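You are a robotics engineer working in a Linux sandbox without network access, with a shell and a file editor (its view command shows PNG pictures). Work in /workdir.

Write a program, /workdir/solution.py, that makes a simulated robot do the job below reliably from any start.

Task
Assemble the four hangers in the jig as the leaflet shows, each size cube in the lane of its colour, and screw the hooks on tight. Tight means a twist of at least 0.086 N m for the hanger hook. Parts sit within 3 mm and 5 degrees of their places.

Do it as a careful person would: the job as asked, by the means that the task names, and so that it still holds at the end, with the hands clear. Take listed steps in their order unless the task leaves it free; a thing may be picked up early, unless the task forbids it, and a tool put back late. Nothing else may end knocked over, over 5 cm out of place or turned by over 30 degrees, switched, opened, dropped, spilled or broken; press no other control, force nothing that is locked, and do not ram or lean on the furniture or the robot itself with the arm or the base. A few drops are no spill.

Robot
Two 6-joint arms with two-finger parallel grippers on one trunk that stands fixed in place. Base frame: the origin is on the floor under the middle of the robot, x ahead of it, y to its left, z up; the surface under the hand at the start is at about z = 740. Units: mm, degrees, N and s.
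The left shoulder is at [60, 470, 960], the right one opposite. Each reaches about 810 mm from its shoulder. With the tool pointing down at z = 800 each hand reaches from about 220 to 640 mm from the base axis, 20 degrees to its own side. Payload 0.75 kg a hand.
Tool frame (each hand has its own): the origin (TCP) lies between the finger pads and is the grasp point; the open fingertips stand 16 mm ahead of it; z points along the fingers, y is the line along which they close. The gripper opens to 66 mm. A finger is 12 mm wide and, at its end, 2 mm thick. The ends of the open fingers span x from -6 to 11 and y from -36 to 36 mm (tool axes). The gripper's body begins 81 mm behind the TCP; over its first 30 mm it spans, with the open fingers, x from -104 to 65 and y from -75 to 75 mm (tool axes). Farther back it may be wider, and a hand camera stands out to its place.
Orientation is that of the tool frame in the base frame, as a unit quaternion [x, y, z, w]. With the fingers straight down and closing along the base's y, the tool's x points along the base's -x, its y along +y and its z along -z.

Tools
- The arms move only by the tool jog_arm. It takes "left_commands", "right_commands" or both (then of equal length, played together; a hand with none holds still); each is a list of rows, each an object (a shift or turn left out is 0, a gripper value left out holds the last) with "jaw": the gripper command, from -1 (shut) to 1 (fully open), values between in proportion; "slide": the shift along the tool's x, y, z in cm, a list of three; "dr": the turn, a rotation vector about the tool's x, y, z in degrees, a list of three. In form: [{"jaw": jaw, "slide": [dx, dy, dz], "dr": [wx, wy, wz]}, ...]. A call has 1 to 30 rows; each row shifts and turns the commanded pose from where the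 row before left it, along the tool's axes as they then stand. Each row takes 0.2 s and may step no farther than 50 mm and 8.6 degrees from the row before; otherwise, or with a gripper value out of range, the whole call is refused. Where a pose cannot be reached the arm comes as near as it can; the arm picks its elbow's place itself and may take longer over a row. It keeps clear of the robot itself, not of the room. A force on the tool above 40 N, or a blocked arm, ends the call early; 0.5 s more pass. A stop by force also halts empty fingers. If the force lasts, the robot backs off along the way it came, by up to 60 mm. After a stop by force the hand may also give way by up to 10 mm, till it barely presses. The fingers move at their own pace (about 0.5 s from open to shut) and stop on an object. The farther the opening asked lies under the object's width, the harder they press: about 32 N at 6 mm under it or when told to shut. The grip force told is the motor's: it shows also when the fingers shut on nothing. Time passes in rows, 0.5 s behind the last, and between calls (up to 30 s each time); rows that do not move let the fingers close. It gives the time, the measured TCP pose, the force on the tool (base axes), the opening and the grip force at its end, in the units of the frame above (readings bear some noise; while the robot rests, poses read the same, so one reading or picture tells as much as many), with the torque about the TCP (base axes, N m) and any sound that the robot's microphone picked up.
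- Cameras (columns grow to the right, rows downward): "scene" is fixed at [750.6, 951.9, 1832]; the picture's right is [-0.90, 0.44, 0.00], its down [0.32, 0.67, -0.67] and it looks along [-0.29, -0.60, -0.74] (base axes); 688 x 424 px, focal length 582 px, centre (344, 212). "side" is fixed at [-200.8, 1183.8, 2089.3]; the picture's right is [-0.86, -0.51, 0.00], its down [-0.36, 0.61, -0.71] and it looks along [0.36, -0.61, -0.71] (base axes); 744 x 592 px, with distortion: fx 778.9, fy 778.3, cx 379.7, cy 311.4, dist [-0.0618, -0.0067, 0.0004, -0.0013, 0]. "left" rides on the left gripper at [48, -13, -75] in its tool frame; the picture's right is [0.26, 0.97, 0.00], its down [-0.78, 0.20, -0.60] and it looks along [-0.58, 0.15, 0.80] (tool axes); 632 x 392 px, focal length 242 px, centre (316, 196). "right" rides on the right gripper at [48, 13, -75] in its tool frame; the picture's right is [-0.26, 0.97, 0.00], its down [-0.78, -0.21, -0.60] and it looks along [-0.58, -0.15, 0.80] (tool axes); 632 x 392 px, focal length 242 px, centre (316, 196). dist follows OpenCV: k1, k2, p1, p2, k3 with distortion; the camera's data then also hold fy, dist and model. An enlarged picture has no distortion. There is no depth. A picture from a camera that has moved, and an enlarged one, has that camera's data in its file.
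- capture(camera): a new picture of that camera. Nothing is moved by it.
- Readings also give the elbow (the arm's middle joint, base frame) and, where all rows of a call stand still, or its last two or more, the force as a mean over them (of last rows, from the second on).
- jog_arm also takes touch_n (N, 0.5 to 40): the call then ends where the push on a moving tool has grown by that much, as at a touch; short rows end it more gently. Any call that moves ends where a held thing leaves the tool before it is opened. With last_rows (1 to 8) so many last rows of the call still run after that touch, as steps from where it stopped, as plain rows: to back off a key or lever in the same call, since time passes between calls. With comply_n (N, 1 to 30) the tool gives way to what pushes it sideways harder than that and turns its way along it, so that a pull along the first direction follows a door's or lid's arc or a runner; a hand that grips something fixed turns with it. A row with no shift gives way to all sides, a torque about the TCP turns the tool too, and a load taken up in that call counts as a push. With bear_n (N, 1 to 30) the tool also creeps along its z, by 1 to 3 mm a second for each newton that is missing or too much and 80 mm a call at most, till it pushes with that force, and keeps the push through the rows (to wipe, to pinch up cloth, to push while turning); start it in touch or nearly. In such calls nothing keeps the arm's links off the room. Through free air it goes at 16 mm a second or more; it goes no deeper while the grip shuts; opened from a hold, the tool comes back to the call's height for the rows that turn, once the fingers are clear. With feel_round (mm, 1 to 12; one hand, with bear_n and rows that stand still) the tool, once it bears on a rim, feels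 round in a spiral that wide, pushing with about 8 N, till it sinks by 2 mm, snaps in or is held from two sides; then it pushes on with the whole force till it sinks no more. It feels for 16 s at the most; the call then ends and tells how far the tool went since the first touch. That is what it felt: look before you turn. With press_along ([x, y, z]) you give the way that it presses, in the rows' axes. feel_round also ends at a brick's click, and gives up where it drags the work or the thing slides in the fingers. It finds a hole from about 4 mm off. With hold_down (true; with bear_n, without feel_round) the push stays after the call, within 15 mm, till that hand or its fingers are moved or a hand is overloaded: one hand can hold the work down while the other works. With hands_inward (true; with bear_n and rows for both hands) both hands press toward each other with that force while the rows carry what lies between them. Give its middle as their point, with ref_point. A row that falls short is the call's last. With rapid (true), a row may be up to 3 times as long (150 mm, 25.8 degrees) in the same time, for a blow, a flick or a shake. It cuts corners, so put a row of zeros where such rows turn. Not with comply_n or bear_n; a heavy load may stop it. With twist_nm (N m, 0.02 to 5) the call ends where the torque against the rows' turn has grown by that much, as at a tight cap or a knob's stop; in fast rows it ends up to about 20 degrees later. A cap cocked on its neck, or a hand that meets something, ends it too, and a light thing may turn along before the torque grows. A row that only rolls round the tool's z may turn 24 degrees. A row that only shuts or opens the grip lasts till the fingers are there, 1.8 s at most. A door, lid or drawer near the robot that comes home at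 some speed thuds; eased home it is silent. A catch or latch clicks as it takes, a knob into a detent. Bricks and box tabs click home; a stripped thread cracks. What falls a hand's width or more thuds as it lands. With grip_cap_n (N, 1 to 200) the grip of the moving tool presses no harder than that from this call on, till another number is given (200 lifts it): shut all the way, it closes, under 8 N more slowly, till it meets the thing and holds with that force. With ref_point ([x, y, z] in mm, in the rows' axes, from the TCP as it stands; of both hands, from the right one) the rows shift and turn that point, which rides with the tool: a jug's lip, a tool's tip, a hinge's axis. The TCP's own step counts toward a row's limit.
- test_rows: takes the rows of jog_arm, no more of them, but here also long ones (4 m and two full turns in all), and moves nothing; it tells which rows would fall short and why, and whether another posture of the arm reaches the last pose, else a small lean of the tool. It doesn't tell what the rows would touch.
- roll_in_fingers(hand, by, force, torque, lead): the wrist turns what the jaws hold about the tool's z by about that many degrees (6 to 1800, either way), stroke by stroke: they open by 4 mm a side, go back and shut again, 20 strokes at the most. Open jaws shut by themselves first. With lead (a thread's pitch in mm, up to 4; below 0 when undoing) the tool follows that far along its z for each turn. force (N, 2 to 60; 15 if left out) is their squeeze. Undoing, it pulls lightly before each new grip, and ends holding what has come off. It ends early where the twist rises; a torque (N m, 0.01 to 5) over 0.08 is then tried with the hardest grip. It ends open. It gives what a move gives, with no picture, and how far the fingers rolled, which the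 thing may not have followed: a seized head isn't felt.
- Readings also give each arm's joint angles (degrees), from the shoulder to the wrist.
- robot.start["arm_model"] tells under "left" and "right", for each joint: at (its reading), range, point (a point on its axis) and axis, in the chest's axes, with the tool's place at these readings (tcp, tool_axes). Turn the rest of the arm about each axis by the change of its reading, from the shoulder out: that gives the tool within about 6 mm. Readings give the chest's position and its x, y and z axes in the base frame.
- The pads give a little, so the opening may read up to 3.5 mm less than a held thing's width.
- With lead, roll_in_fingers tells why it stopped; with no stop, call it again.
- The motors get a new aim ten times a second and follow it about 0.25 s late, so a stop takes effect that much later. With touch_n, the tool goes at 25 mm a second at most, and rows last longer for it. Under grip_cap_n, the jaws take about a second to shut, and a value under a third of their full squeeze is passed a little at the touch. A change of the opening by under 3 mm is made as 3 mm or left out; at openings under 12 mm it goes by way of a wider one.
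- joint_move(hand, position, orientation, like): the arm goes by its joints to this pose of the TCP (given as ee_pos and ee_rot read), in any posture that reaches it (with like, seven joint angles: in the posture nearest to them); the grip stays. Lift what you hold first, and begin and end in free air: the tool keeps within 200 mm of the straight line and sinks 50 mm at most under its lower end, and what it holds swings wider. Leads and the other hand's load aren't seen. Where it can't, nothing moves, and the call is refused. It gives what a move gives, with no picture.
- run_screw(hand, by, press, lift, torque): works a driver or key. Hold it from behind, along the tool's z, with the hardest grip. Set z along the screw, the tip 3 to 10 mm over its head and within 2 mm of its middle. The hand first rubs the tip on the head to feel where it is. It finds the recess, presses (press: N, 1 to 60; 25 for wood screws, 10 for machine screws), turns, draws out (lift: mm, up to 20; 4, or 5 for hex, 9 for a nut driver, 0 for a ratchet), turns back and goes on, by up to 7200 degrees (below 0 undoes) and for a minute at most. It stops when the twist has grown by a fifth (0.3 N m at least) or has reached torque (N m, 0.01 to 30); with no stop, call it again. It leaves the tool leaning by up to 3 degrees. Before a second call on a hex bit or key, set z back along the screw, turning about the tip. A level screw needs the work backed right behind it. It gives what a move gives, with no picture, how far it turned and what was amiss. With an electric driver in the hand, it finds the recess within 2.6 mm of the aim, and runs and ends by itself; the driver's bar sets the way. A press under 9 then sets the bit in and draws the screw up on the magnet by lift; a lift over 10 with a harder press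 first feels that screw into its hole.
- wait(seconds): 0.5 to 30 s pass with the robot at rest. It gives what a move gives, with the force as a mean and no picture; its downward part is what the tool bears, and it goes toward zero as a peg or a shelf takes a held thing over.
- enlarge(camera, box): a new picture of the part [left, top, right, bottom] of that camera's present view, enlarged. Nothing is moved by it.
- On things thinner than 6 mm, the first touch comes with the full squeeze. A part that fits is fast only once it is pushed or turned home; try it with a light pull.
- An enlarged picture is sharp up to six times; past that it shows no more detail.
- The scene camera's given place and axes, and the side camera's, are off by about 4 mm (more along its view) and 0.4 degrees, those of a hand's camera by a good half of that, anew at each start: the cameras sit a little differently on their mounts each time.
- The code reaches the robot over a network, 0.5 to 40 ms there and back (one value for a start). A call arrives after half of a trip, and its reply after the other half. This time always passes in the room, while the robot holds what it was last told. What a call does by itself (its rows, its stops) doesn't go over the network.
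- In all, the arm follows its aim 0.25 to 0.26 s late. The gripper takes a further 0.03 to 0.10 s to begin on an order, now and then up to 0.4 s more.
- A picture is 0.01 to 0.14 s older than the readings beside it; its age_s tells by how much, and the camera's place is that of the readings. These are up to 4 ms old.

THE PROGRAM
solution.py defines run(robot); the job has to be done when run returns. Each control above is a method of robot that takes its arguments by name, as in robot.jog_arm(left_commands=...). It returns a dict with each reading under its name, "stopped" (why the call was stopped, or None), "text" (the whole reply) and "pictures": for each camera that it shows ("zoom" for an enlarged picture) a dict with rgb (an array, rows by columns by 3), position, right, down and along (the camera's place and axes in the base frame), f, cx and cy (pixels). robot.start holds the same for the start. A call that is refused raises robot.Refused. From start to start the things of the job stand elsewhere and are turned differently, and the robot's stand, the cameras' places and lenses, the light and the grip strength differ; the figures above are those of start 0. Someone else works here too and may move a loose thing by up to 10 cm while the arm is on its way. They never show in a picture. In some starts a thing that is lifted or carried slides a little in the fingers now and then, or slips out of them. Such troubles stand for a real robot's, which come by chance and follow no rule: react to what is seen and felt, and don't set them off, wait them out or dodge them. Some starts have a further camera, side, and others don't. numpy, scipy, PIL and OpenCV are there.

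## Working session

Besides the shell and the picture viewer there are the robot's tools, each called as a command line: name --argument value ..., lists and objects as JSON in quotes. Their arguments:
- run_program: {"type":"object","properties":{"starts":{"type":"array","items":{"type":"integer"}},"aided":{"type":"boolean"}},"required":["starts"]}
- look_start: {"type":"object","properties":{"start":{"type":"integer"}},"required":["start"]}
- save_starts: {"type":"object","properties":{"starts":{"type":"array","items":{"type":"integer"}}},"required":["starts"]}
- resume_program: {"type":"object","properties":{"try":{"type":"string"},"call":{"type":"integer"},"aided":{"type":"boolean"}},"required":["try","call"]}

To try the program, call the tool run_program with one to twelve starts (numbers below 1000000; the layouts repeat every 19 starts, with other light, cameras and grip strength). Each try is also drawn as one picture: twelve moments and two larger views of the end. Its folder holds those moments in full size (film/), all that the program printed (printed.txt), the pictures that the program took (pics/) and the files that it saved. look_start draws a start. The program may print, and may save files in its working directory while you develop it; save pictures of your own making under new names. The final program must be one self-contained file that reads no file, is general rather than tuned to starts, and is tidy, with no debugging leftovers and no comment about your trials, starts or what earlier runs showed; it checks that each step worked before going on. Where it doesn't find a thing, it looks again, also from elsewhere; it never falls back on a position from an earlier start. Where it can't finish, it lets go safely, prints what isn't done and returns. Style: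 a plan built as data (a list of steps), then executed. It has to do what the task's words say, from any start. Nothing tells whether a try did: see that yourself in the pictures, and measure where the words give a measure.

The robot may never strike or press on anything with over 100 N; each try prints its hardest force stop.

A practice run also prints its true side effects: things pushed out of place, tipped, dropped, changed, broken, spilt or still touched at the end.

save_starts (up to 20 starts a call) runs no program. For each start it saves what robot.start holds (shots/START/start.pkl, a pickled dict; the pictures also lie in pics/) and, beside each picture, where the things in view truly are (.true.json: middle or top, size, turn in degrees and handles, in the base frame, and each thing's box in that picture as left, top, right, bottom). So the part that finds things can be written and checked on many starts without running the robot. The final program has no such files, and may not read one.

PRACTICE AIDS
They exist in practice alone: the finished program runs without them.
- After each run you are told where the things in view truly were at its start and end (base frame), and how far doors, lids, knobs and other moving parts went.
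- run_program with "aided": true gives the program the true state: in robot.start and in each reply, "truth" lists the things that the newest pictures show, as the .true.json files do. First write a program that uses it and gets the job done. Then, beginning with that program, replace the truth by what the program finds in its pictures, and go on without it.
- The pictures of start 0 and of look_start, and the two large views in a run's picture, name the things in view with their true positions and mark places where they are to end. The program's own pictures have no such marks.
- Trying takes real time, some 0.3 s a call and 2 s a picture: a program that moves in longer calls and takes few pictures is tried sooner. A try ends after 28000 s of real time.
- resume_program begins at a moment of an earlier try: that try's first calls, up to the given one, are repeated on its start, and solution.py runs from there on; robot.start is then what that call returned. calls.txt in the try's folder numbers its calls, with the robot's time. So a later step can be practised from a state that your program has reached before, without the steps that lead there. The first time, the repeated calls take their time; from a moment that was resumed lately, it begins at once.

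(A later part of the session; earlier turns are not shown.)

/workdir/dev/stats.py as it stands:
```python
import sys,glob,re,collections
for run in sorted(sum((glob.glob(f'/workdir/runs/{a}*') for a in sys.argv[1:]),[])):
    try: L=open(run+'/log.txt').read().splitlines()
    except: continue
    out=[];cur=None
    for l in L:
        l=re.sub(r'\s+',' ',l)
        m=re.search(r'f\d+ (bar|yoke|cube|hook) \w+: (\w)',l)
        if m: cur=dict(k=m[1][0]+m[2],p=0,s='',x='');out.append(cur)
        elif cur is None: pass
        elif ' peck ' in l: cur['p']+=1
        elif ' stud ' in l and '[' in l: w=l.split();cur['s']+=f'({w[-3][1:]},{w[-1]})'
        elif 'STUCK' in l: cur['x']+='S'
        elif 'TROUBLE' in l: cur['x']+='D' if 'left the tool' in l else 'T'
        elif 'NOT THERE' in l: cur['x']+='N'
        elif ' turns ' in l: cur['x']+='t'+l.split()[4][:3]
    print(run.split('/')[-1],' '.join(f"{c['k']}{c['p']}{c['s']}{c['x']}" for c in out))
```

```bash
cd /workdir && cat src/60_plan.py src/15_shapes.py; python3 dev/stats.py 036
```

```text
# ---------------------------------------------------------------- choosing grips

TIP = np.array([2.5, 0.0, 16.0])        # the middle of the fingertips, in the tool frame
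STEEPEST = 63 * RAD
LIFT, HEADROOM = 25.0, 17.0             # straight up out of a rack; above a stud before coming down


def grip(point, R, depth):
    """The tool pose with these axes at which the fingertips reach that far beyond the point."""
    return pose(R, point + depth * R[:, 2] - R @ TIP)


def backed(T, distance):
    """The hand drawn back, halfway between its own axis and straight up."""
    return shifted(T, distance * unit(UP - T[:3, 2]))


@dataclass
class Handling:
    """How a kind of part is taken and set down."""
    grips: list             # tool poses in the part's frame, each with a cost
    alike: list             # turns that leave the part as it was
    width: float            # between the pads
    opening: float          # of the jaws, on the way in and out
    hover: float            # from how far the hand comes in
    entry: float            # how far above its place the part meets the stud or slot
    lead: tuple             # the point of the part that meets it
    play: float             # how far off that may be
    slide: float            # how far the part may slide in the fingers and still be carried


HANDLING = {
    'bar': Handling([(grip((0, 0, 72), hand_axes(h, t), 8), 0.6 * math.sin(h) ** 2)
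                     for h in degrees(0, 170, 10) for t in degrees(0, 60, 7.5)],
                    spins(2), 5, 24, 50, BLOCK_TOP, (0, 0, 0), 1.0, 16),
    'yoke': Handling([(grip((0, -y, z), hand_axes(90 * RAD, t), 9), (y - 15) ** 2 / 2000)
                      for y, z in ((15, 47), (30, 43), (45, 36), (60, 30)) for t in degrees(-30, 60, 5)],
                     spins(2), 14, 32, 50, STUD_TOP - BAR_TOP - 34, (0, 0, 34), 0.9, 9),
    'cube': Handling([(grip((0, 0, 0), hand_axes(0, t), 3.5), 0) for t in degrees(-175, 180, 5)]
                     + [(grip((0, 0, 0), rot_x(side * 90 * RAD) @ hand_axes(0, t), 3.5), 0)
                        for side in (-1, 1) for t in degrees(0, 80, 10)],
                     spins(4), 16, 27, 50, STUD_TOP - YOKE_TOP, (0, 0, -8), 0.9, 5),
    'hook': Handling([(grip((0, 0, 9), hand_axes(h, t), 4), 0) for h in (0, math.pi) for t in degrees(-30, 55, 5)],
                     spins(1), 13, 28, 85, STUD_TOP - CUBE_TOP, (0, 0, 0), 1.0, 6),
}


def reach_cost(arm, T, *near):
    """What it costs the arm to bring the tool to T, and from there to some poses nearby."""
    tilt = math.acos(np.clip(-T[2, 2], -1, 1))
    postures = []
    for X in (T, *near):
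        q = arm.joints(X) if tilt < STEEPEST else None
        if q is None or postures and abs(q - postures[0]).max() > 45 * RAD:
            return math.inf
        postures.append(q)
    return 1.5 * max(map(arm.strain, postures)) + 0.4 * (tilt / STEEPEST) ** 2


def squeeze_cost(room, T, opening, hover):
    """What it costs to bring the open hand in to T past the obstacles."""
    points = apply(T, hand_points(opening))
    fingers, body = points[:-len(HAND_BODY)], points[-len(HAND_BODY):]
    body_room = room.clearance(body, 20)
    if body_room < 6 or room.clearance(fingers, 2) < 1.5:
        return math.inf
    way = [room.clearance(fingers + 5 * UP, 7)] + [room.clearance(apply(backed(T, share * hover), hand_points(opening)), 7)
                                                   for share in (0.3, 0.6)]
    return math.inf if min(way) < 1.5 else 2 * (1 - body_room / 20) ** 2 + 3 * (1 - min(way) / 7) ** 2


def grip_costs(arm, how, poses, rise, room=None, wanted=None):
    """For each grip, its least cost with the part at one of the poses, and that pose."""
    costs, chosen = np.full(len(how.grips), math.inf), [None] * len(how.grips)
    for index, (G, extra) in enumerate(how.grips):
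        if wanted is not None and not wanted[index]:
            continue
        options = sorted(((reach_cost(arm, P @ G, backed(P @ G, how.hover), raised(P @ G, rise)) + extra / 2, k)
                          for k, P in enumerate(poses)))
        for cost, k in options:
            if cost < costs[index]:
                cost += squeeze_cost(room, poses[k] @ G, how.opening, how.hover) if room else 0
            if cost < costs[index]:
                costs[index], chosen[index] = cost, poses[k]
    return costs, chosen


@dataclass
class Leg:
    """One carry: an arm takes the part, lying at start, with a grip, and sets it down at goal."""
    arm: Arm
    start: np.ndarray
    grip: np.ndarray
    goal: np.ndarray
    last: bool
    cost: float             # of the whole way, later legs included


def first_leg(cell, part, goals, stops=()):
    """The first leg of the cheapest way to one of the goals, by way of the stops where the part may change hands."""
    how = HANDLING[part.kind]
    room = cell.scenery(part)

    def station(poses, rise):
        found = [grip_costs(arm, how, poses, rise, room) for arm in cell.arms]
        return np.concatenate([costs for costs, _ in found]), [T for _, chosen in found for T in chosen]

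    stations = ([station([part.pose @ A for A in how.alike], LIFT), station(goals, how.entry + HEADROOM)]
                + [station([T @ A for A in how.alike], LIFT + HEADROOM) for T in stops])
    costs = np.array([costs for costs, _ in stations])
    legs = (costs[:, None] + costs[None]).min(2) + 1.5
    to_go = np.where(np.arange(len(stations)) == 1, 0, math.inf)
    for _ in range(2):
        to_go[2:] = (legs + to_go).min(1)[2:]
    target = int(np.argmin(legs[0] + to_go))
    cost = (legs[0] + to_go)[target]
    if cost == math.inf:
        return None
    best = int(np.argmin(costs[0] + costs[target]))
    arm, index = divmod(best, len(how.grips))
    return Leg(cell.arms[arm], stations[0][1][best], how.grips[index][0], stations[target][1][best], target == 1, cost)


def fork_pose(top, heading, tilt, roll):
    """The hand astride the top of a hook's loop, which lies on the axis of the last joint."""
    R = hand_axes(heading, tilt, roll)
    return pose(R, top - 5 * R[:, 2])


def fork_stance(arm, top, room=None):
    """Cost, heading and tilt of the best stance from which the hand can roll a hook through half a turn."""
    best = (math.inf, 0, 0)
    for tilt, turn in product(degrees(0, 45, 5), degrees(-45, 45, 15)):
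        heading = arm.bearing(top) + turn
        poses = [fork_pose(top, heading, tilt, roll) for roll in degrees(-90, 120, 30)]
        cost = max(reach_cost(arm, T, backed(T, 35)) for T in poses[::len(poses) - 1])
        if room and cost < best[0]:
            free = min(room.clearance(arm.points(T, 66), 20) for T in poses)
            cost += math.inf if free < 5 else 2 * (1 - free / 20) ** 2
        best = min(best, (cost, heading, tilt))
    return best


def far_lane_cost(arm, jig):
    """What the hardest lane costs the arm that sets the yokes and the hooks, with the jig at this pose."""
    lane = max((jig @ pose(p=(x, 0, 0)) for x in LANES.values()), key=lambda T: np.linalg.norm(T[:3, 3] - arm.shoulder))
    return (grip_costs(arm, HANDLING['yoke'], [raised(lane, BAR_TOP) @ A for A in spins(2)], 60)[0].min()
            + grip_costs(arm, HANDLING['hook'], [raised(lane, CUBE_TOP) @ A for A in spins(24)], 25)[0].min()
            + fork_stance(arm, apply(lane, (0, 0, CUBE_TOP + LOOP_TOP)))[0])


# ---------------------------------------------------------------- shapes

COLOURS = ('red', 'yellow', 'green', 'blue')
LANES = dict(zip(COLOURS, (-105.0, -35.0, 35.0, 105.0)))    # across the jig; its y runs along the lanes
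SIZES = dict(zip(COLOURS, ('2Y', '4Y', '6Y', '8Y')))
LABELS = np.array([[-119.85, -58.75, 0], [-49.75, -59.0, 0], [20.4, -58.25, 0], [90.5, -58.15, 0]])
TABLE_Z, TRAY_Z, FLOOR_Z = 740.0, 752.0, 766.2
BLOCK_TOP = 24.0        # this and the next heights are above the jig's floor
BAR_TOP, YOKE_TOP, CUBE_TOP, STUD_TOP = 12.0, 70.0, 86.0, 94.0
LOOP_TOP, THREAD, PITCH = 73.0, 4.5, 0.8        # of a hook: the middle of its topmost wire, how far it screws down


@dataclass
class Piece:
    """A convex piece of a thing: the hull of its corners, padded by a radius."""
    corners: np.ndarray
    radius: float = 0.0
    paint: str = ''

    def moved(self, T):
        return Piece(apply(T, self.corners), self.radius, self.paint)


def box(x, y, z, radius=0.0, paint=''):
    corners = np.array([[a, b, c] for a in x for b in y for c in z], float)
    return Piece(corners - radius * np.sign(corners - corners.mean(0)), radius, paint)


def rod(a, b, radius, paint='chrome'):
    return Piece(np.array([a, b], float), radius, paint)


def ring(radius, z, sides=24):
    a = np.arange(sides) * 2 * math.pi / sides
    return np.c_[radius * np.cos(a), radius * np.sin(a), np.full(sides, z)]


def yoke_pieces():
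    stations = np.array([[0, 34, 58], [13, 32.3, 58], [30, 30, 54], [52, 20.2, 44.2], [75, 10, 34], [97.5, 0, 24],
                         [121, 0, 13.5], [125, 0, 9]])      # along it, underside, top
    return [Piece(np.array([[x, side * s[0], z] for x in (-7, 7) for s in pair for z in s[1:]]), 0, 'wood')
            for side in (-1, 1) for pair in zip(stations, stations[1:])] + [Piece(ring(3.2, 58), 0, 'hole')]


def cube_pieces(colour=''):
    return [box((-8, 8), (-8, 8), (-8, 8), 1.45, colour), Piece(ring(3.2, 8), 0, 'hole'), Piece(ring(3.2, -8)[::-1], 0, 'hole')]


def hook_pieces():
    loop = [(20.4 * math.cos(a), 0, 52.3 + 20.4 * math.sin(a)) for a in (35.3 * np.arange(8) - 56) * RAD]
    wire = [(0, 0, 18), (0, 0, 27.4)] + loop
    return ([Piece(np.r_[ring(6.5, 0), ring(6.5, 14.8)], 0, 'chrome'), Piece(np.r_[ring(6.5, 14.8), ring(3, 18)], 0, 'cone')]
            + [rod(a, b, 1.83) for a, b in zip(wire, wire[1:])])


def bench_pieces():
    """The table, the tray with its racks, the leaflet and the bin, from the middle of the bars' rack."""
    racks = [box((-102, 102), (y + 103 * side, y + 135 * side), (TRAY_Z, TRAY_Z + 14))
             for y in (0, -606) for side in (-1, 1)]
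    leaflet = [box((x, 330), (-590, -125), (TABLE_Z, z)) for x, z in ((104, 754), (120, 790), (140, 850), (180, 920), (230, 1010))]
    return [box((-212, 103), (-744, 138), (TABLE_Z - 20, TRAY_Z)), box((-258, 700), (-950, 600), (0, TABLE_Z)),
            box((-10, 400), (-950, -768), (TABLE_Z, 812)), box((-258, 700), (-1000, -945), (0, 1500))] + racks + leaflet


def jig_pieces():
    gaps = [-124.5] + [x + d for x in LANES.values() for d in (-7.5, 7.5)] + [124.5]
    ends = [box(x, y, (0, BLOCK_TOP)) for side in (-1, 1)
            for x, y in [((-124.5, 124.5), (127 * side, 134 * side))]
            + [(pair, (104 * side, 126 * side)) for pair in zip(gaps[::2], gaps[1::2])]]
    return [box((-128, 128), (-135, 135), (TRAY_Z - FLOOR_Z, 0))] + ends


# A part's origin is on its axis, at its foot; a cube's is in its middle.
SHAPES = {
    'bar': [box((-7, 7), (y - 29, y + 29), (0, BAR_TOP), 2.2, 'wood') for y in np.linspace(-96, 96, 5)]
           + [rod((0, 0, BAR_TOP), (0, 0, STUD_TOP - 10), 2.5),
              Piece(np.r_[ring(2.5, STUD_TOP - 10), ring(2.5, STUD_TOP)], 0, 'thread')],
    'yoke': yoke_pieces(),
    'cube': cube_pieces(),
    'hook': hook_pieces(),
    'jig': jig_pieces(),
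    'bench': bench_pieces(),
}
PATCHES = [box((x - 21, x + 21), (30, 90), (0,), 0, colour) for colour, x in LANES.items()]


def grid(x, y, z, spacing):
    axes = [np.linspace(*span, 2 + int((span[1] - span[0]) / spacing)) for span in (x, y, z)]
    points = np.stack(np.meshgrid(*axes), -1).reshape(-1, 3)
    return points[((points == points.min(0)) | (points == points.max(0))).any(1)]


def finger_section(back):
    """A finger's extent along the tool's x, and outward from the pad's tip, that far behind its end."""
    return (max(-3 - 0.35 * back, -28), min(7.5 + 0.28 * back, 28)), (0.1 * back, min(2 + 0.42 * back, 27))


def finger_pieces(opening):
    backs = (0, 2, 4, 7, 10, 14, 19, 25, 32, 40, 50, 62, 75)
    slices = [(finger_section(b)[0], (0.1 * a, finger_section(b)[1][1]), (16 - b, 16 - a)) for a, b in zip(backs, backs[1:])]
    return [box(x, side * (opening / 2 + np.array(y)), z) for side in (-1, 1)
            for x, y, z in slices + [((-28, 24), (7, 48), (-80, -50))]]


@lru_cache(None)
def hand_points(opening):
    """Points on the fingers and on the body of a hand, in the tool frame."""
    fingers = [(x, side * (opening / 2 + y), 16 - back) for side in (-1, 1)
               for back in (0, 4, 9, 15, 22, 30, 40, 52, 64, 76, 88)
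               for x in np.linspace(*finger_section(back)[0], 3 + back // 12) for y in finger_section(back)[1]]
    return np.r_[fingers, HAND_BODY]


HAND_BOXES = [((-24, 26), (-78, 78), (-114, -79)), ((28, 67), (-25, 25), (-96, -72)),
              ((-106, -40), (-24, 24), (-135, -79)), ((-38, 38), (-34, 34), (-235, -130))]
HAND_BODY = np.concatenate([grid(*spans, spacing) for spans, spacing in zip(HAND_BOXES, (17, 14, 24, 26))])


@lru_cache(None)
def part_points(kind):
    """Points on a part, in its own frame."""
    points = []
    for piece in SHAPES[kind]:
        low, high = piece.corners.min(0) - piece.radius, piece.corners.max(0) + piece.radius
        points.append(piece.corners if kind in ('yoke', 'hook') else grid(*zip(low, high), 16))
    return np.unique(np.concatenate(points), axis=0)


@dataclass(eq=False)
class Thing:
    kind: str
    pose: np.ndarray
    colour: str = ''
    pieces: list = None

    def __post_init__(self):
        self.pieces = self.pieces or (cube_pieces(self.colour) if self.colour else SHAPES[self.kind])

    @property
    def place(self):
        return self.pose[:3, 3]


def fixture(T, *pieces):
    return Thing('fixture', T, pieces=list(pieces))


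class Obstacles:
    """The boxes round the pieces of some things."""

    def __init__(self, things):
        found = [(thing.pose, piece.corners.min(0) - piece.radius, piece.corners.max(0) + piece.radius)
                 for thing in things for piece in thing.pieces]
        self.axes = np.array([T[:3, :3] for T, _, _ in found])
        self.middles = np.array([apply(T, (low + high) / 2) for T, low, high in found])
        self.halves = np.array([(high - low) / 2 for _, low, high in found])

    def local(self, points, chosen=slice(None)):
        return (points[None] - self.middles[chosen, None]) @ self.axes[chosen]

    def distances(self, points, enough=40.0):
        """How far each point is from the nearest box; below zero if it is inside."""
        low, high = points.min(0) - enough, points.max(0) + enough
        spans = np.einsum('bij,bj->bi', abs(self.axes), self.halves)
        near = ((self.middles + spans > low) & (self.middles - spans < high)).all(1)
        beyond = abs(self.local(points, near)) - self.halves[near, None]
        return (np.linalg.norm(np.maximum(beyond, 0), axis=2) + np.minimum(beyond.max(2), 0)).min(0, initial=enough)

    def clearance(self, points, enough=40.0):
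        return self.distances(points, enough).min()

    def hide(self, eye, points):
        """Which of the points cannot be seen from the eye."""
        start = self.local(eye[None])
        way = self.local(points) - start + 1e-9
        a, b = (-self.halves[:, None] - start) / way, (self.halves[:, None] - start) / way
        enter, leave = np.minimum(a, b).max(2), np.maximum(a, b).min(2)
        return ((enter < leave) & (leave > 0) & (enter < 1 - 2 / np.linalg.norm(way, axis=2))).any(0)
036_start1 bl0 bl0 bl0 bl0 yr1(.74,2) yr1(.73,2) yr1(.77,2) yr1(.74,2) cl1(.75,2) cl1(.73,2) cl1(.76,2) cl0DTTT hr3(.83,2)t6.1 hr3(.81,2)t6.6 hr3(.84,2)t6.2
036_start11 bl0 bl0T bl0 bl0S bl0 yr1(.76,2) yr1(.8,2) yr1(.76,2) yr1(.76,2) cl0 cr0 cr1(.67,2) cl1(.74,2) cl1(.76,2) cl1(.74,2) hr3(.84,2)t6.1 hr3(.68,2)t7.6 hr24(.86,2)(.79,2)(.81,2)T hr3(.85,2)t6.1 hr9(.81,2)(.71,2)(.71,2)T hr3(.75,2)t6.1
036_start12 bl0 bl0 bl0 bl0 yr1(.77,2) yr1(.77,2) yr1(.76,2) yr1(.73,2) cl1(.7,2) cl0T cl0T cl0T cl0T cl0T cl0T cl0 cl1(.74,2) cl1(.74,2) hr3(.8,2)t7.7 hr3(.76,2)t6.2 hr3(.82,2)t6.1
036_start14 bl0 bl0 bl0 bl0 yr1(.79,2) yr1(.78,2) yr0DT yr1(.78,2) yr1(.79,2) cl0 cr1(.74,2) cl1(.74,2) cl0 cl1(.75,2) cl1(.71,2) hr3(.82,2)t6.6 hr3(.84,2)t6.1 hr3(.83,2)t6.1 hr3(.82,2)t6.1
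036_start15 bl0 bl0 bl0 bl0S yr1(.74,2) yr1(.81,2) yr1(.79,2)S yr1(.78,2) cl0 cr0 cr1(.78,2) cl1(.76,2) cl0TTTT
036_start4 bl0 bl0 bl0 bl0T bl0 yr1(.74,2) yr1(.76,2) yr1(.76,2) yr1(.8,2) cl0 cr1(.73,2) cl1(.78,2) cl0TTTT
```

```bash
cd /workdir && cat p.sh dev/debug.py dev/aid.py; grep -n "" runs/036_start4/log.txt | tail -42 | cut -c1-200
```

```text
#!/bin/bash
# p.sh RUN [grep-v pattern]
f=/workdir/runs/$1/log.txt; [ -f $f ] || f=/workdir/runs/$1/printed.txt
sed 's/  */ /g;s/np.float64//g;s/\[ /[/g' $f | grep -v -E "${2:-XXXX}" | cut -c1-150

# ---- dev only
import pickle,sys,types,os,time
def _register():
    m=types.ModuleType('<run_path>');m.__dict__.update(globals());sys.modules['<run_path>']=m
class Counting:
    def __init__(s,robot,n=0): s._r=robot;s.n=n;s.start=robot.start;s.Refused=robot.Refused;s.t=0;s.last=None
    def __getattr__(s,k):
        f=getattr(s._r,k)
        def g(**kw):
            s.n+=1;r=f(**kw);s.t=r.get('t',s.t);s.last=r;return r
        return g
class _P(pickle.Pickler):
    def persistent_id(s,o): return 'robot' if isinstance(o,Counting) else None
def checkpoint(name,obj,robot):
    _register()
    with open(f'ck_{name}.pkl','wb') as f: _P(f).dump((obj,robot.n,robot.start))
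    with open('log.txt','a') as f: print(f'[{name} call {robot.n} t {robot.t:.0f} cpu {time.process_time():.0f}]',file=f)
def restore(path,robot):
    _register();R=Counting(robot)
    class U(pickle.Unpickler):
        def persistent_load(s,p): return R
    obj,R.n,R.start=U(open(path,'rb')).load();return obj,R
np.set_printoptions(precision=2,suppress=True,linewidth=200)

ROBOT=[None];NFIT=[0]
def log(*a):
    head=f'{ROBOT[0].t:5.0f} {ROBOT[0].n:4d} f{NFIT[0]}'
    with open('log.txt','a') as f: print(head,*a,file=f)
    if any(w in str(a[0]) for w in('TROUBLE','STUCK','DRAW','NOT')): print(head,*a,flush=True)
def scene(robot,P,k=6,cam='scene'):
    c=robot.start['pictures'].get(cam)
    if c is None: return
    X=np.array(P)-c['position'];u=c['cx']+c['f']*(X@c['right'])/(X@c['along']);w=c['cy']+c['f']*(X@c['down'])/(X@c['along'])
    H,W=c['rgb'].shape[:2]
    try: robot.enlarge(camera=cam,box=[u-W/2/k,w-H/2/k,u+W/2/k,w+H/2/k])
    except Exception as e: print(e)
_track=track
def track(sights,pieces,spread,tries=48):
    f=_track(sights,pieces,spread,tries);NFIT[0]+=1
    def png(v):
        if not hasattr(v,'file'): v.file=f'v{NFIT[0]}_{id(v)%100000}.png';cv2.imwrite('fit_'+v.file,v.rgb.astype(np.uint8),[cv2.IMWRITE_PNG_COMPRESSION,1])
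        return v.file
    P=lambda ps:[(p.corners,p.radius,p.paint) for p in ps]
    rec=dict(n=NFIT[0],who=sys._getframe(1).f_code.co_name,pieces=P(pieces),spread=spread,nudge=f.nudge,share=f.share,call=ROBOT[0].n,
        sights=[dict(file=png(s.view),f=s.view.f,c=s.view.centre+.5,cam=s.view.pose,fingers=(s.view.fingers.pose,P(s.view.fingers.pieces)),pose=s.pose.copy(),label=type(s)!=Sight,
                     screens=[(t.kind,t.pose.copy(),None if t.pieces is SHAPES.get(t.kind) else P(t.pieces)) for t in s.screens]) for s in sights])
    with open('fits.pkl','ab') as o: pickle.dump(rec,o)
    return f
_play=Arm.play
def _logged(s,rows,**o):
    t=ROBOT[0].t
    try: _play(s,rows,**o)
    finally:
        with open('moves.txt','a') as f: print(f'{ROBOT[0].n:4d} {s.side[0]} {sys._getframe(2).f_code.co_name[:7]:7s} n{len(rows):2d} dt{ROBOT[0].t-t:4.1f} q',(s.q/RAD).round(1),'miss',((s.q-s.wish)/RAD).round(2),'mm',(s.tcp[:3,3]-s.tool(s.wish)[:3,3]).round(1),'F',s.force,file=f)
Arm.play=_logged
_lookd=look
def look(arm,target=None,span=None):
    v=_lookd(arm,target,span)
    if sys._getframe(1).f_code.co_name=='scout':
        with open('scouts.pkl','ab') as o: pickle.dump(dict(call=ROBOT[0].n,rgb=v.rgb.astype(np.uint8),f=v.f,c=v.centre+.5,pose=v.pose,tcp=arm.tcp,opening=arm.opening),o)
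    return v
226:  711  540 f282    measure cube [-0.02 -0.55  0.3 ] [0.   0.02 0.36] 0.59 156
227:  714  544 f286    hold cube [-0.04 -0.27  0.39] [-0.15 -0.22 -0.5 ] 0.71 0.71 186 15.5 
228:  723  547 f290    hold cube [ 0.06 -0.28  0.24] [-0.14 -0.03 -0.38] 0.77 0.77 186 15.5 
229:  726  551 f290    pair 108 0.16 [ 2.   35.83]
230:  726  551 f291    stud [-2.2  -0.13 -1.98] [-0.13  0.34 -0.  ] 0.73 278 2
231:  728  553 f295    hold cube [ 0.03 -0.27  0.29] [-0.19 -0.36 -0.45] 0.77 0.77 186 15.5 
232:  731  556 f295    peck [0. 0.] [-0.14 -1.08 -6.12] [0.6 0.4 1. ]
233:  732  557 f295    down 5.9 [-0.85 -0.67  4.73] [ 0.  -0.6  0. ]
234:  733  558 f295    down -3 [ 0.26 -0.28  1.62] [-4.1 -2.8  6.7]
235:  734  559 f295    down -3 [ 0.55 -0.04  1.64] [-2.9 -2.4  4.3]
236:  735  560 f295    down -3 [0.74 1.17 1.68] [-3.5 -5.   3.3]
237:  739  564 f296    measure cube [-1.92 -0.15 -0.06] [-0.86 -0.94 -0.62] 0.86 153
238:[cube_blue call 564 t 739 cpu 63]
239:  739  564 f296 cube green: left from [408.71 178.6  760.02] to [504.45 -17.01 844.2 ] tilt 40 40 cost 4.07
240:  759  569 f297    measure cube [ 0.37  0.07 -0.03] [-0.03  0.07  0.03] 0.81 146
241:  761  571 f298    measure cube [-0.03 -0.09 -0.21] [-0.12  0.2  -0.12] 0.78 144
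242:  764  575 f302    hold cube [-0.67  0.05  0.07] [ 0.13 -0.55 -0.1 ] 0.64 0.64 199 15.5 
243:  784  579 f306    hold cube [-0.64  0.02  0.23] [ 0.28 -0.51 -0.18] 0.67 0.68 199 15.5 
244:  789  583 f306    pair 112 0.03 [56.6  46.69]
245:  789  583 f307    stud [-0.04  0.5  -1.23] [0.09 0.2  0.  ] 0.78 211 2
246:  792  585 f311    hold cube [-0.65  0.02  0.21] [ 0.27 -0.51 -0.18] 0.66 0.65 199 15.5 
247:  795  589 f311    peck [0. 0.] [ 0.32  0.05 -8.19] [-0.4  0.4  0.6]
248:  797  590 f311    down 3.8 [-0.79  0.79  1.74] [ 0.8 -0.6  0.5]
249:  798  591 f311    down -3 [-0.48  0.37  0.14] [-3.7  2.6  3.8]
250:  802  595 f312    measure cube [ 0.62 -0.59  0.53] [-0.42 -0.16  0.47] 0.78 146
251:[cube_green call 595 t 802 cpu 67]
252:  802  595 f312 cube yellow: left from [382.87 271.88 760.01] to [434.5 -19.6 844.2] tilt 20 20 cost 1.58
253:  814  599 f313    measure cube [0.12 0.4  0.47] [ 0.    0.02 -0.21] 0.88 138
254:  816  601 f314    measure cube [-0.16  0.34  0.02] [ 0.07 -0.04  0.11] 0.85 139
255:  820  605 f318    hold cube [ 0.01 -0.02 -0.6 ] [ 0.45 -0.16 -0.34] 0.62 0.62 193 15.5 
256:  832  608 f322    hold cube [ 0.07 -0.02 -0.6 ] [ 0.5   0.07 -0.39] 0.63 0.63 194 15.5 
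257:  834  610 f322 TROUBLE cube_yellow the left arm does not reach
258:[cube_yellow_t0 call 611 t 834 cpu 69]
259:  834  612 f326    hold cube [ 0.06 -0.01 -0.61] [ 0.51  0.06 -0.42] 0.72 0.72 194 15.5 
260:  834  612 f326 TROUBLE cube_yellow the left arm does not reach
261:[cube_yellow_t1 call 613 t 834 cpu 69]
262:  834  614 f330    hold cube [ 0.07 -0.01 -0.65] [ 0.5   0.11 -0.41] 0.72 0.71 193 15.5 
263:  834  614 f330 TROUBLE cube_yellow the left arm does not reach
264:[cube_yellow_t2 call 615 t 834 cpu 70]
265:  834  616 f334    hold cube [ 0.07 -0.   -0.67] [ 0.53  0.12 -0.41] 0.71 0.71 194 15.5 
266:  834  616 f334 TROUBLE cube_yellow the left arm does not reach
267:[cube_yellow_t3 call 617 t 834 cpu 70]
```

```bash
cd /workdir && grep -n -A95 "hook yellow: " runs/036_start11/log.txt | head -100 | cut -c1-170
```

```text
341: 1237  897 f385 hook yellow: right from [ 354.92 -291.97  752.01] to [433.87 -19.17 852.2 ] tilt 15 15 cost 1.55
342- 1243  901 f386    measure hook [-3.65 -0.23  0.12] [ 0.06  0.07 -3.91] 0.55 513
343- 1247  904 f387    measure hook [ 2.76  0.78 -0.06] [0.54 0.01 0.04] 0.54 570
344- 1250  909 f391    hold hook [ 0.66 -0.26 -0.05] [-0.65  1.9   2.28] 0.61 0.57 611 12.0 
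345- 1263  913 f395    hold hook [ 0.85 -0.3  -0.97] [-0.6   1.3   2.33] 0.61 0.63 617 12.0 
346- 1269  917 f395    pair 136 -0.04 [40.84 48.7 ]
347- 1269  917 f396    cube under [-0.72 -0.18 -0.65] [0.1  0.36 0.4 ] 0.86 226
348- 1269  917 f397    stud [ 0.27 -0.7  -0.75] [ 0.08 -0.12 -0.  ] 0.86 84 2
349- 1272  920 f401    hold hook [ 0.11 -0.33 -1.07] [-0.6   2.03  2.48] 0.61 0.61 623 12.0 
350- 1275  923 f401    peck [ 0.01 -4.  ] [ 0.16 -4.52 -4.59] [0.  0.7 1.2]
351- 1278  926 f401    peck [-0.01  4.  ] [-0.76  4.1   0.59] [-2.1 -0.9  5.8]
352- 1282  931 f401    peck [0. 0.] [ 2.05 -0.39  0.69] [-0.3 -1.7  5.5]
353- 1285  935 f401    peck [-0.25  0.  ] [1.94 0.31 0.62] [ 1.3 -0.3  8.9]
354- 1288  939 f401    peck [-0.25  0.  ] [ 1.25 -0.18  0.89] [ 0.2 -0.5  6.1]
355- 1291  942 f401    peck [-0.75  0.  ] [2.44 0.44 0.68] [ 0.8  1.2 11.4]
356- 1294  945 f401    peck [-0.75  0.  ] [2.73 0.46 0.51] [ 0.4 -0.1  9.5]
357- 1298  950 f401    peck [-0.75  0.  ] [ 1.43 -0.22  0.71] [ 1.1 -0.2  7.4]
358- 1299  953 f405    hold hook [ 0.81 -0.26 -1.09] [-0.52  1.36  2.65] 0.62 0.62 612 12.0 
359- 1303  957 f405    pair 140 -0.06 [18. 18.]
360- 1303  957 f406    cube under [ 0.37 -0.14 -1.04] [-0.02  0.13  0.04] 0.83 280
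361- 1303  957 f407    stud [-0.16 -0.51 -0.3 ] [-0.26  0.12  0.  ] 0.79 63 2
362- 1305  960 f411    hold hook [ 1.05 -0.36 -1.12] [-0.59  1.21  2.87] 0.62 0.58 616 12.0 
363- 1308  962 f411    peck [ 0.01 -4.  ] [ 2.93 -4.14  0.52] [1.  0.8 9. ]
364- 1312  967 f411    peck [-0.01  4.  ] [2.12 3.97 0.57] [0.5 0.8 7. ]
365- 1314  970 f411    peck [0. 0.] [ 2.27 -0.18  0.62] [-0.6 -0.5  7.5]
366- 1317  973 f411    peck [-0.25  0.  ] [ 1.31 -0.04  0.48] [0.5 0.3 5.8]
367- 1320  976 f411    peck [-0.5  0. ] [ 1.59 -0.27  0.8 ] [-0.5 -2.1  6.2]
368- 1323  980 f411    peck [-0.75  0.  ] [0.8  0.75 0.18] [0.1 0.4 8.1]
369- 1326  983 f411    peck [-1.  0.] [ 1.62 -0.66  0.45] [-0.9 -1.5  6.1]
370- 1328  986 f411    peck [-1.  0.] [ 2.28 -0.03  0.55] [ 0.6 -0.4 10.4]
371- 1330  989 f415    hold hook [ 0.96  0.1  -1.31] [-0.1   1.04  2.85] 0.62 0.62 612 12.1 
372- 1333  993 f415    pair 128 -0.06 [18. 18.]
373- 1333  993 f416    cube under [ 0.12  0.21 -0.85] [ 0.06  0.09 -0.13] 0.88 285
374- 1333  993 f417    stud [-0.23 -0.56 -0.41] [-0.2  -0.01 -0.  ] 0.81 64 2
375- 1335  996 f421    hold hook [ 0.96 -0.32 -1.05] [-0.54  1.2   3.09] 0.61 0.6 617 12.1 
376- 1339 1000 f421    peck [ 0.01 -4.  ] [ 1.6  -4.68  0.75] [-1.3 -1.5  5.3]
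377- 1342 1003 f421    peck [-0.01  4.  ] [2.27 4.42 0.4 ] [-0.5  0.6  5.3]
378- 1345 1007 f421    peck [0. 0.] [ 2.44 -0.25  0.73] [0.3 0.7 6.6]
379- 1347 1010 f421    peck [0. 0.] [ 2.71 -0.02  0.68] [-0.2  0.2  5.6]
380- 1352 1016 f421    peck [0. 0.] [ 3.89 -0.14  0.4 ] [ 1.1 -0.3 11.1]
381- 1356 1021 f421    peck [0. 0.] [ 4.23 -0.67  0.22] [ 0.6 -0.1  8.7]
382- 1359 1024 f421    peck [0. 0.] [2.24 0.16 0.63] [-1.  -0.1  4.8]
383- 1361 1027 f421    peck [-0.25  0.  ] [1.8  0.59 0.53] [-1.5 -1.4  6.6]
384- 1363 1028 f421 TROUBLE hook_yellow the hook does not go into its place
385-[hook_yellow_t0 call 1029 t 1363 cpu 92]
386- 1363 1031 f425    hold hook [ 0.41 -0.02  0.01] [-0.42  1.62  2.78] 0.61 0.62 627 12.1 
387- 1377 1037 f429    hold hook [ 0.75 -0.31  0.32] [-0.69  1.88  3.38] 0.61 0.62 615 12.1 
388- 1381 1041 f429    down 5.5 [-1.24 -0.76  2.79] [-1.5 -0.6  1.8]
389- 1382 1042 f429    down -3 [ 0.29 -0.18  0.1 ] [-4.3 -2.5 15.9]
390: 1387 1045 f429 hook yellow: right from [ 358.44 -359.81  752.01] to [433.87 -19.17 852.2 ] tilt 15 15 cost 1.55
391- 1390 1049 f430    measure hook [ 0.1  -0.52 -0.44] [-0.08 -0.   -0.95] 0.69 494
392- 1394 1052 f431    measure hook [-0.12 -0.21 -0.79] [-0.01  0.04  0.09] 0.8 602
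393- 1397 1057 f435    hold hook [-0.25 -0.43 -0.17] [-0.15  0.02  0.54] 0.76 0.76 638 12.0 
394- 1410 1061 f439    hold hook [-0.35 -0.42 -0.01] [-0.26  0.12  0.85] 0.76 0.77 640 12.0 
395- 1415 1065 f439    pair 123 -0.02 [50.64 37.58]
396- 1415 1065 f440    cube under [ 0.22 -0.15 -1.1 ] [-0.08  0.02 -0.14] 0.79 206
397- 1415 1065 f441    stud [-0.04 -0.51 -0.76] [ 0.06 -0.15  0.  ] 0.85 78 2
398- 1417 1068 f445    hold hook [-0.19 -0.46 -0.37] [-0.19 -0.17  0.61] 0.78 0.78 637 12.0 
399- 1421 1071 f445    peck [ 0.01 -4.  ] [ 3.29 -3.37  0.59] [-2.  -1.7  8.5]
400- 1425 1076 f445    peck [-0.01  4.  ] [0.31 3.23 0.55] [-1.6 -2.6  6.2]
401- 1427 1079 f445    peck [0. 0.] [-0.02 -0.11 -2.91] [-1.4 -0.3  3.6]
402- 1428 1080 f445    down -4.0 [1.93 0.05 0.04] [-1.2  0.2  9.1]
403- 1433 1085 f446    measure hook [-1.78  0.04  0.9 ] [0.12 0.14 0.37] 0.73 479
404-[hook_yellow call 1085 t 1433 cpu 97]
405- 1433 1085 f446    fork 0.02 35 15 21
406- 1444 1090 f447    measure hook [ 0.51  0.11 -0.38] [ 0.01  0.12 -0.29] 0.75 339
407- 1444 1090 f447    hook there True
408- 1541 1147 f447    stroke 12 False 82 0.12 4.2 [2.3 1.9 0.9]
409- 1542 1148 f447      tighten 89 0.04 6.0
410- 1543 1149 f447      tighten 96 0.15 7.3
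411- 1545 1150 f447      tighten 102 0.16 7.7
412- 1546 1151 f447      tighten 109 0.31 8.7
413- 1549 1153 f447    turns 6.195703327269607 twist 0.30506261151396624
414-[screw_yellow call 1153 t 1549 cpu 98]
415- 1549 1153 f447 hook red: right from [ 371.04 -291.43  752.07] to [363.87 -19.3  852.2 ] tilt 1 0 cost 1.5
416- 1555 1157 f448    measure hook [-2.14  0.17 -0.06] [-0.39  0.12 -1.62] 0.55 479
417- 1558 1160 f449    measure hook [-0.32  1.13  0.26] [0.07 0.04 0.69] 0.55 529
418- 1562 1165 f453    hold hook [-0.79  0.28 -4.63] [0.7  7.17 0.29] 0.51 0.53 519 11.3 SLID
419- 1568 1168 f458    hold hook [ 0.28  1.13 -1.81] [ 0.46  0.55 -0.91] 0.55 0.55 504 11.3 
420- 1574 1172 f458    pair 121 0.11 [40.05 25.38]
421- 1574 1172 f459    cube under [-0.46 -0.62 -1.14] [0.16 0.11 0.13] 0.84 334
422- 1574 1172 f460    stud [-0.55  0.43 -0.89] [ 0.28 -0.32  0.  ] 0.81 90 2
423- 1576 1175 f464    hold hook [ 0.36  0.77 -0.85] [ 0.12 -1.15  0.54] 0.54 0.52 522 11.2 
424- 1580 1178 f464    peck [ 0.01 -4.  ] [-0.81 -5.16 -6.22] [-0.7 -0.9  1.2]
425- 1583 1182 f464    peck [-0.01  4.  ] [1.45 3.72 1.5 ] [-0.5 -2.5  9.3]
426- 1586 1185 f464    peck [0. 0.] [ 0.13 -0.79 -4.93] [-0.4  0.7  0. ]
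427- 1586 1186 f464    down -6.9 [ 1.66  0.13 -4.8 ] [-0.5 -0.3 11.8]
428- 1588 1189 f468    hold hook [ 0.16  0.4  -0.87] [-0.38  0.91  0.86] 0.51 0.5 525 11.2 
429- 1594 1193 f468    pair 141 0.05 [48.7  25.38]
430- 1594 1193 f469    cube under [ 0.56 -0.2  -1.16] [ 0.13 -0.08  0.37] 0.71 329
431- 1594 1193 f470    stud [-0.03 -0.01 -0.11] [-0.08  0.02  0.  ] 0.71 88 2
432- 1596 1196 f474    hold hook [ 0.19  0.85 -0.74] [ 0.1   0.38 -0.04] 0.55 0.51 518 11.1 
433- 1601 1200 f474    peck [ 0.01 -4.  ] [-0.08 -4.61 -3.66] [ 0.7 -0.3  1.6]
434- 1605 1205 f474    peck [-0.01  4.  ] [1.33 3.74 0.89] [-0.1 -1.3  8.3]
435- 1607 1208 f474    peck [0. 0.] [-0.08 -0.53 -4.14] [0.9 0.2 1. ]
436- 1608 1209 f474    down -5.5 [ 0.65 -0.2  -4.6 ] [0.8 2.1 4.2]
437- 1610 1210 f474    down -8.6 [ 1.74  0.07 -4.81] [-0.5 -1.7 11. ]
438- 1611 1213 f478    hold hook [ 0.23  0.75 -0.79] [0.08 0.42 0.54] 0.52 0.53 517 11.1 
439- 1617 1217 f478    pair 140 0.07 [48.7  25.38]
440- 1617 1217 f479    cube under [ 0.86 -0.43 -0.89] [ 0.07 -0.04  0.41] 0.75 332
```

```bash
cd /workdir && cat dev/lib.py | head -80; grep -n -B2 -A12 "cube green" runs/036_start12/log.txt | head -30 | cut -c1-170; ls runs/036_start12/ck_*
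```

```text
import glob,pickle,json,sys,time,os
from PIL import Image
for _f in sorted(glob.glob('/workdir/src/*.py')): exec(compile(open(_f).read(),_f,'exec'))
np.set_printoptions(precision=2,suppress=True,linewidth=180)
def loadpic(p):
    c=json.load(open(p[:-4]+'.json'));c['rgb']=np.array(Image.open(p).convert('RGB'));return c
def overlay(view,items,scale=1,gamma=1):
    im=cv2.resize((255*(view.rgb[...,::-1]/255)**gamma).astype(np.uint8),None,fx=scale,fy=scale,interpolation=cv2.INTER_CUBIC)
    for it in items:
        pieces,T=it[:2];col=it[2] if len(it)>2 else (255,0,255)
        P,n,o=outline(view,pieces,T,5/scale);P=P[~Obstacles([view.fingers]).hide(view.eye,apply(T,P))]
        for p in view.project(apply(T,P)): cv2.circle(im,tuple(np.round((p+.5)*scale-.5).astype(int)),0 if scale<2 else 1,col,-1)
    return im
def sheet(ims,out,cols=3):
    ims=list(ims);h=max(i.shape[0] for i in ims);w=max(i.shape[1] for i in ims)
    S=np.zeros((h*((len(ims)+cols-1)//cols),w*cols,3),np.uint8)
    for k,i in enumerate(ims): S[k//cols*h:k//cols*h+i.shape[0],k%cols*w:k%cols*w+i.shape[1]]=i
    cv2.imwrite(out,S)
def view_of(s):
    return View(dict(rgb=s['rgb'],f=s['f'],cx=s['c'][0],cy=s['c'][1]),s['pose'],Thing('f',s['tcp'],pieces=finger_pieces(s['opening']+(1.5 if 1<s['opening']<17 else 0))))
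def shots(run): return pickle.load(open(f'/workdir/runs/{run}/shots.pkl','rb'))
def rectify(v,T,xs,ys,res=.5):
    X,Y=np.meshgrid(np.arange(*xs,res),np.arange(*ys,res));P=apply(T,np.stack([X,Y,0*X],-1))
    im=sample(v.rgb,v.project(P));im[v.depth(P)<10]=0;return im[::-1,:,::-1].astype(np.uint8).copy()
def ticks(im,xs,ys,res,step=10):
    H=im.shape[0]
    for x in range(int(math.ceil(xs[0]/step))*step,int(xs[1]),step):
        for y in range(int(math.ceil(ys[0]/step))*step,int(ys[1]),step):
            p=(int(round((x-xs[0])/res)),H-1-int(round((y-ys[0])/res)));cv2.circle(im,p,1,(255,0,255) if x%50 or y%50 else (255,255,0),-1)
            if x%50==0 and y%50==0: cv2.putText(im,f'{x},{y}',(p[0]+2,p[1]-2),0,.35,(255,0,0),1)
    return im
def shape_fit(sets,make,p0,names=None,spread=(3,1,3,3,4,3),rounds=3,show=True):
    """sets: list of (list of sights, H) ; make(p)->pieces. Joint fit of shape parameters and one nudge per set."""
    p=np.array(p0,float)
    for it in range(rounds):
        rowsA=[];rowsb=[];xs=[];info=[]
        for k,(sights,H) in enumerate(sets):
            pcs=[q.moved(H) for q in make(p)];f=track(sights,pcs,spread);xs.append(f.nudge);info.append(f)
            for s in sights:
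                v=s.view;T=nudged(s.pose,f.nudge)
                P,n,pa=outline(v,pcs,T,3);ok=~Obstacles([v.fingers,*s.screens]).hide(v.eye,apply(T,P));P,n,pa=P[ok],n[ok],pa[ok]
                if len(P)<5: continue
                px=v.project(apply(T,P));per=v.f/v.depth(apply(T,P))
                off,st=steps_across(v,px,n,pa,np.maximum(.6*per,2.5));j=np.argmax(st*np.exp(-.5*(off/np.maximum(.3*per,1)[:,None])**2),1)
                off=off[np.arange(len(j)),j];st=st[np.arange(len(j)),j]
                J=slopes(lambda y:(v.project(apply(nudged(s.pose,y),P))*n).sum(1),f.nudge)
                Jp=np.zeros((len(P),len(p)))
                for a in range(len(p)):
                    q=p.copy();q[a]+=.1;P2,n2,pa2=outline(v,[u.moved(H) for u in make(q)],T,.7);px2=v.project(apply(T,P2))
                    d=np.linalg.norm(px[:,None]-px2[None],axis=2)+100*(n@n2.T<.8)+100*(pa[:,None]!=pa2[None]);m=d.argmin(1)
                    Jp[:,a]=((px2[m]-px)*n).sum(1)/.1*(d.min(1)<8)
                w=np.sqrt(st/(1+(off/np.maximum(.15*per,.7))**2))/.7
                A=np.zeros((len(P),len(p)+6*len(sets)));A[:,:len(p)]=Jp;A[:,len(p)+6*k:len(p)+6*k+6]=J
                rowsA.append(A*w[:,None]);rowsb.append(off*w)
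        sp=np.r_[np.ones(len(p)),np.tile(np.array(spread)*[1,1,1,RAD,RAD,RAD],len(sets))]/2
        A=np.vstack(rowsA+[np.diag(1/sp)]);b=np.r_[np.concatenate(rowsb),np.r_[p0-p,-np.concatenate(xs)]/sp]
        d=np.linalg.lstsq(A,b,rcond=None)[0];p=p+d[:len(p)];sd=np.sqrt(np.diag(np.linalg.inv(A.T@A)))[:len(p)]*2
        if show: print(it,p,'+-',sd,'rms',np.sqrt(np.mean((b-A@d)**2)).round(2))
    for f in info: print('   ',f.nudge[:3],f.nudge[3:]/RAD,round(f.share,2))
    return p,info
def held_set(ss):
    return [Sight(view_of(s),s['tcp']@pose(p=(2.5,0,11))) for s in ss],inv(pose(p=(2.5,0,11)))@ss[0]['hold']
def fits(run):
    out={}
    with open(f'/workdir/runs/{run}/fits.pkl','rb') as f:
        while True:
            try: r=pickle.load(f)
            except EOFError: return out
            r['run']=run;out[r['n']]=r
def unfold(r):
    P=lambda ps:[Piece(*p) for p in ps];S=[]
    for s in r['sights']:
        v=View(dict(rgb=cv2.imread(f"/workdir/runs/{r['run']}/fit_{s['file']}"),f=s['f'],cx=s['c'][0],cy=s['c'][1]),s['cam'],Thing('f',s['fingers'][0],pieces=P(s['fingers'][1])))
        S.append((LabelSight if s['label'] else Sight)(v,s['pose'],[Thing(k,T,pieces=p and P(p)) for k,T,p in s['screens']]))
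    return S,P(r['pieces']),r['spread']
def draw(s,pcs,x,text='',before=True):
    v=s.view;im=v.rgb[...,::-1].astype(np.uint8).copy()
    for y,col in ((0*x,(255,200,0)),(x,(255,0,255)))[0 if before else 1:]:
        T=nudged(s.pose,y);P=apply(T,outline(v,pcs,T,5)[0])
        if len(P):
16-  109   53 f59    spot cube blue [328.71 377.59 760.  ] 273.52091014105827 [ 0. -0.  1.]
17-  109   53 f59    tour 168 0.43 [ 430.    290.09 1042.  ]
18:  112   56 f62    spot cube green [646.01 305.06 748.  ] 204.43998860754073 [-0. -0.  1.]
19-  115   58 f62    tour 53 0.7 [ 320.65 -317.27 1027.81]
20-  118   60 f63    spot yoke [ 390.97 -272.96  752.  ] 0.84 107
21-  118   60 f64    spot yoke [ 440.08 -272.38  751.55] 0.83 84
22-  118   60 f65    spot yoke [ 495.27 -273.12  751.47] 0.82 96
23-  118   60 f66    spot yoke [ 550.43 -272.83  751.52] 0.74 90
24-  119   61 f66    tour 27 0.97 [ 239.45 -259.96 1027.81]
25-  121   63 f67    spot hook [ 302.67 -375.82  752.  ] 0.62 81
26-  121   63 f68    spot hook [ 304.1  -309.89  752.03] 0.64 65
27-  121   63 f69    spot hook [ 304.91 -242.17  751.95] 0.72 52
28-  121   63 f70    spot hook [ 306.76 -174.14  752.15] 0.74 57
29-  121   63 f70 bench [468.38 332.98   0.  ] -0.05467120709655916 missing []
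30-[survey call 63 t 121 cpu 10]
--
184-  592  441 f234    measure cube [ 0.15  0.33 -0.5 ] [0.9  0.4  0.57] 0.86 149
185-[cube_blue call 441 t 592 cpu 49]
186:  592  441 f234 cube green: left from [644.92 305.2  748.04] to [451.62  29.91 844.2 ] tilt 15 15 cost 1.55
187-  593  442 f234 TROUBLE cube_green no clear way for the left arm
188-[cube_green_t0 call 443 t 593 cpu 51]
189:  593  443 f234 cube green: left from [644.92 305.2  748.04] to [451.62  29.91 844.2 ] tilt 15 15 cost 1.55
190-  596  444 f234 TROUBLE cube_green no clear way for the left arm
191-[cube_green_t1 call 445 t 596 cpu 53]
192:  596  445 f234 cube green: left from [644.92 305.2  748.04] to [451.62  29.91 844.2 ] tilt 15 15 cost 1.55
193-  599  446 f234 TROUBLE cube_green no clear way for the left arm
194-[cube_green_t2 call 447 t 599 cpu 55]
195:  599  447 f234 cube green: left from [644.92 305.2  748.04] to [451.62  29.91 844.2 ] tilt 15 15 cost 1.55
196-  601  448 f234 TROUBLE cube_green no clear way for the left arm
197-[cube_green_t3 call 449 t 601 cpu 57]
runs/036_start12/ck_bar_blue.pkl
runs/036_start12/ck_bar_green.pkl
runs/036_start12/ck_bar_red.pkl
runs/036_start12/ck_bar_yellow.pkl
runs/036_start12/ck_calibrate.pkl
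runs/036_start12/ck_cube_blue.pkl
runs/036_start12/ck_cube_green_t0.pkl
runs/036_start12/ck_cube_green_t1.pkl
runs/036_start12/ck_cube_green_t2.pkl
runs/036_start12/ck_cube_green_t3.pkl
runs/036_start12/ck_cube_red.pkl
runs/036_start12/ck_cube_yellow.pkl
runs/036_start12/ck_cube_yellow_t0.pkl
runs/036_start12/ck_cube_yellow_t1.pkl
runs/036_start12/ck_hook_blue.pkl
runs/036_start12/ck_hook_red.pkl
runs/036_start12/ck_hook_yellow.pkl
runs/036_start12/ck_jig.pkl
runs/036_start12/ck_park.pkl
runs/036_start12/ck_screw_blue.pkl
runs/036_start12/ck_screw_red.pkl
runs/036_start12/ck_screw_yellow.pkl
runs/036_start12/ck_survey.pkl
runs/036_start12/ck_yoke_blue.pkl
runs/036_start12/ck_yoke_green.pkl
runs/036_start12/ck_yoke_red.pkl
runs/036_start12/ck_yoke_yellow.pkl
```

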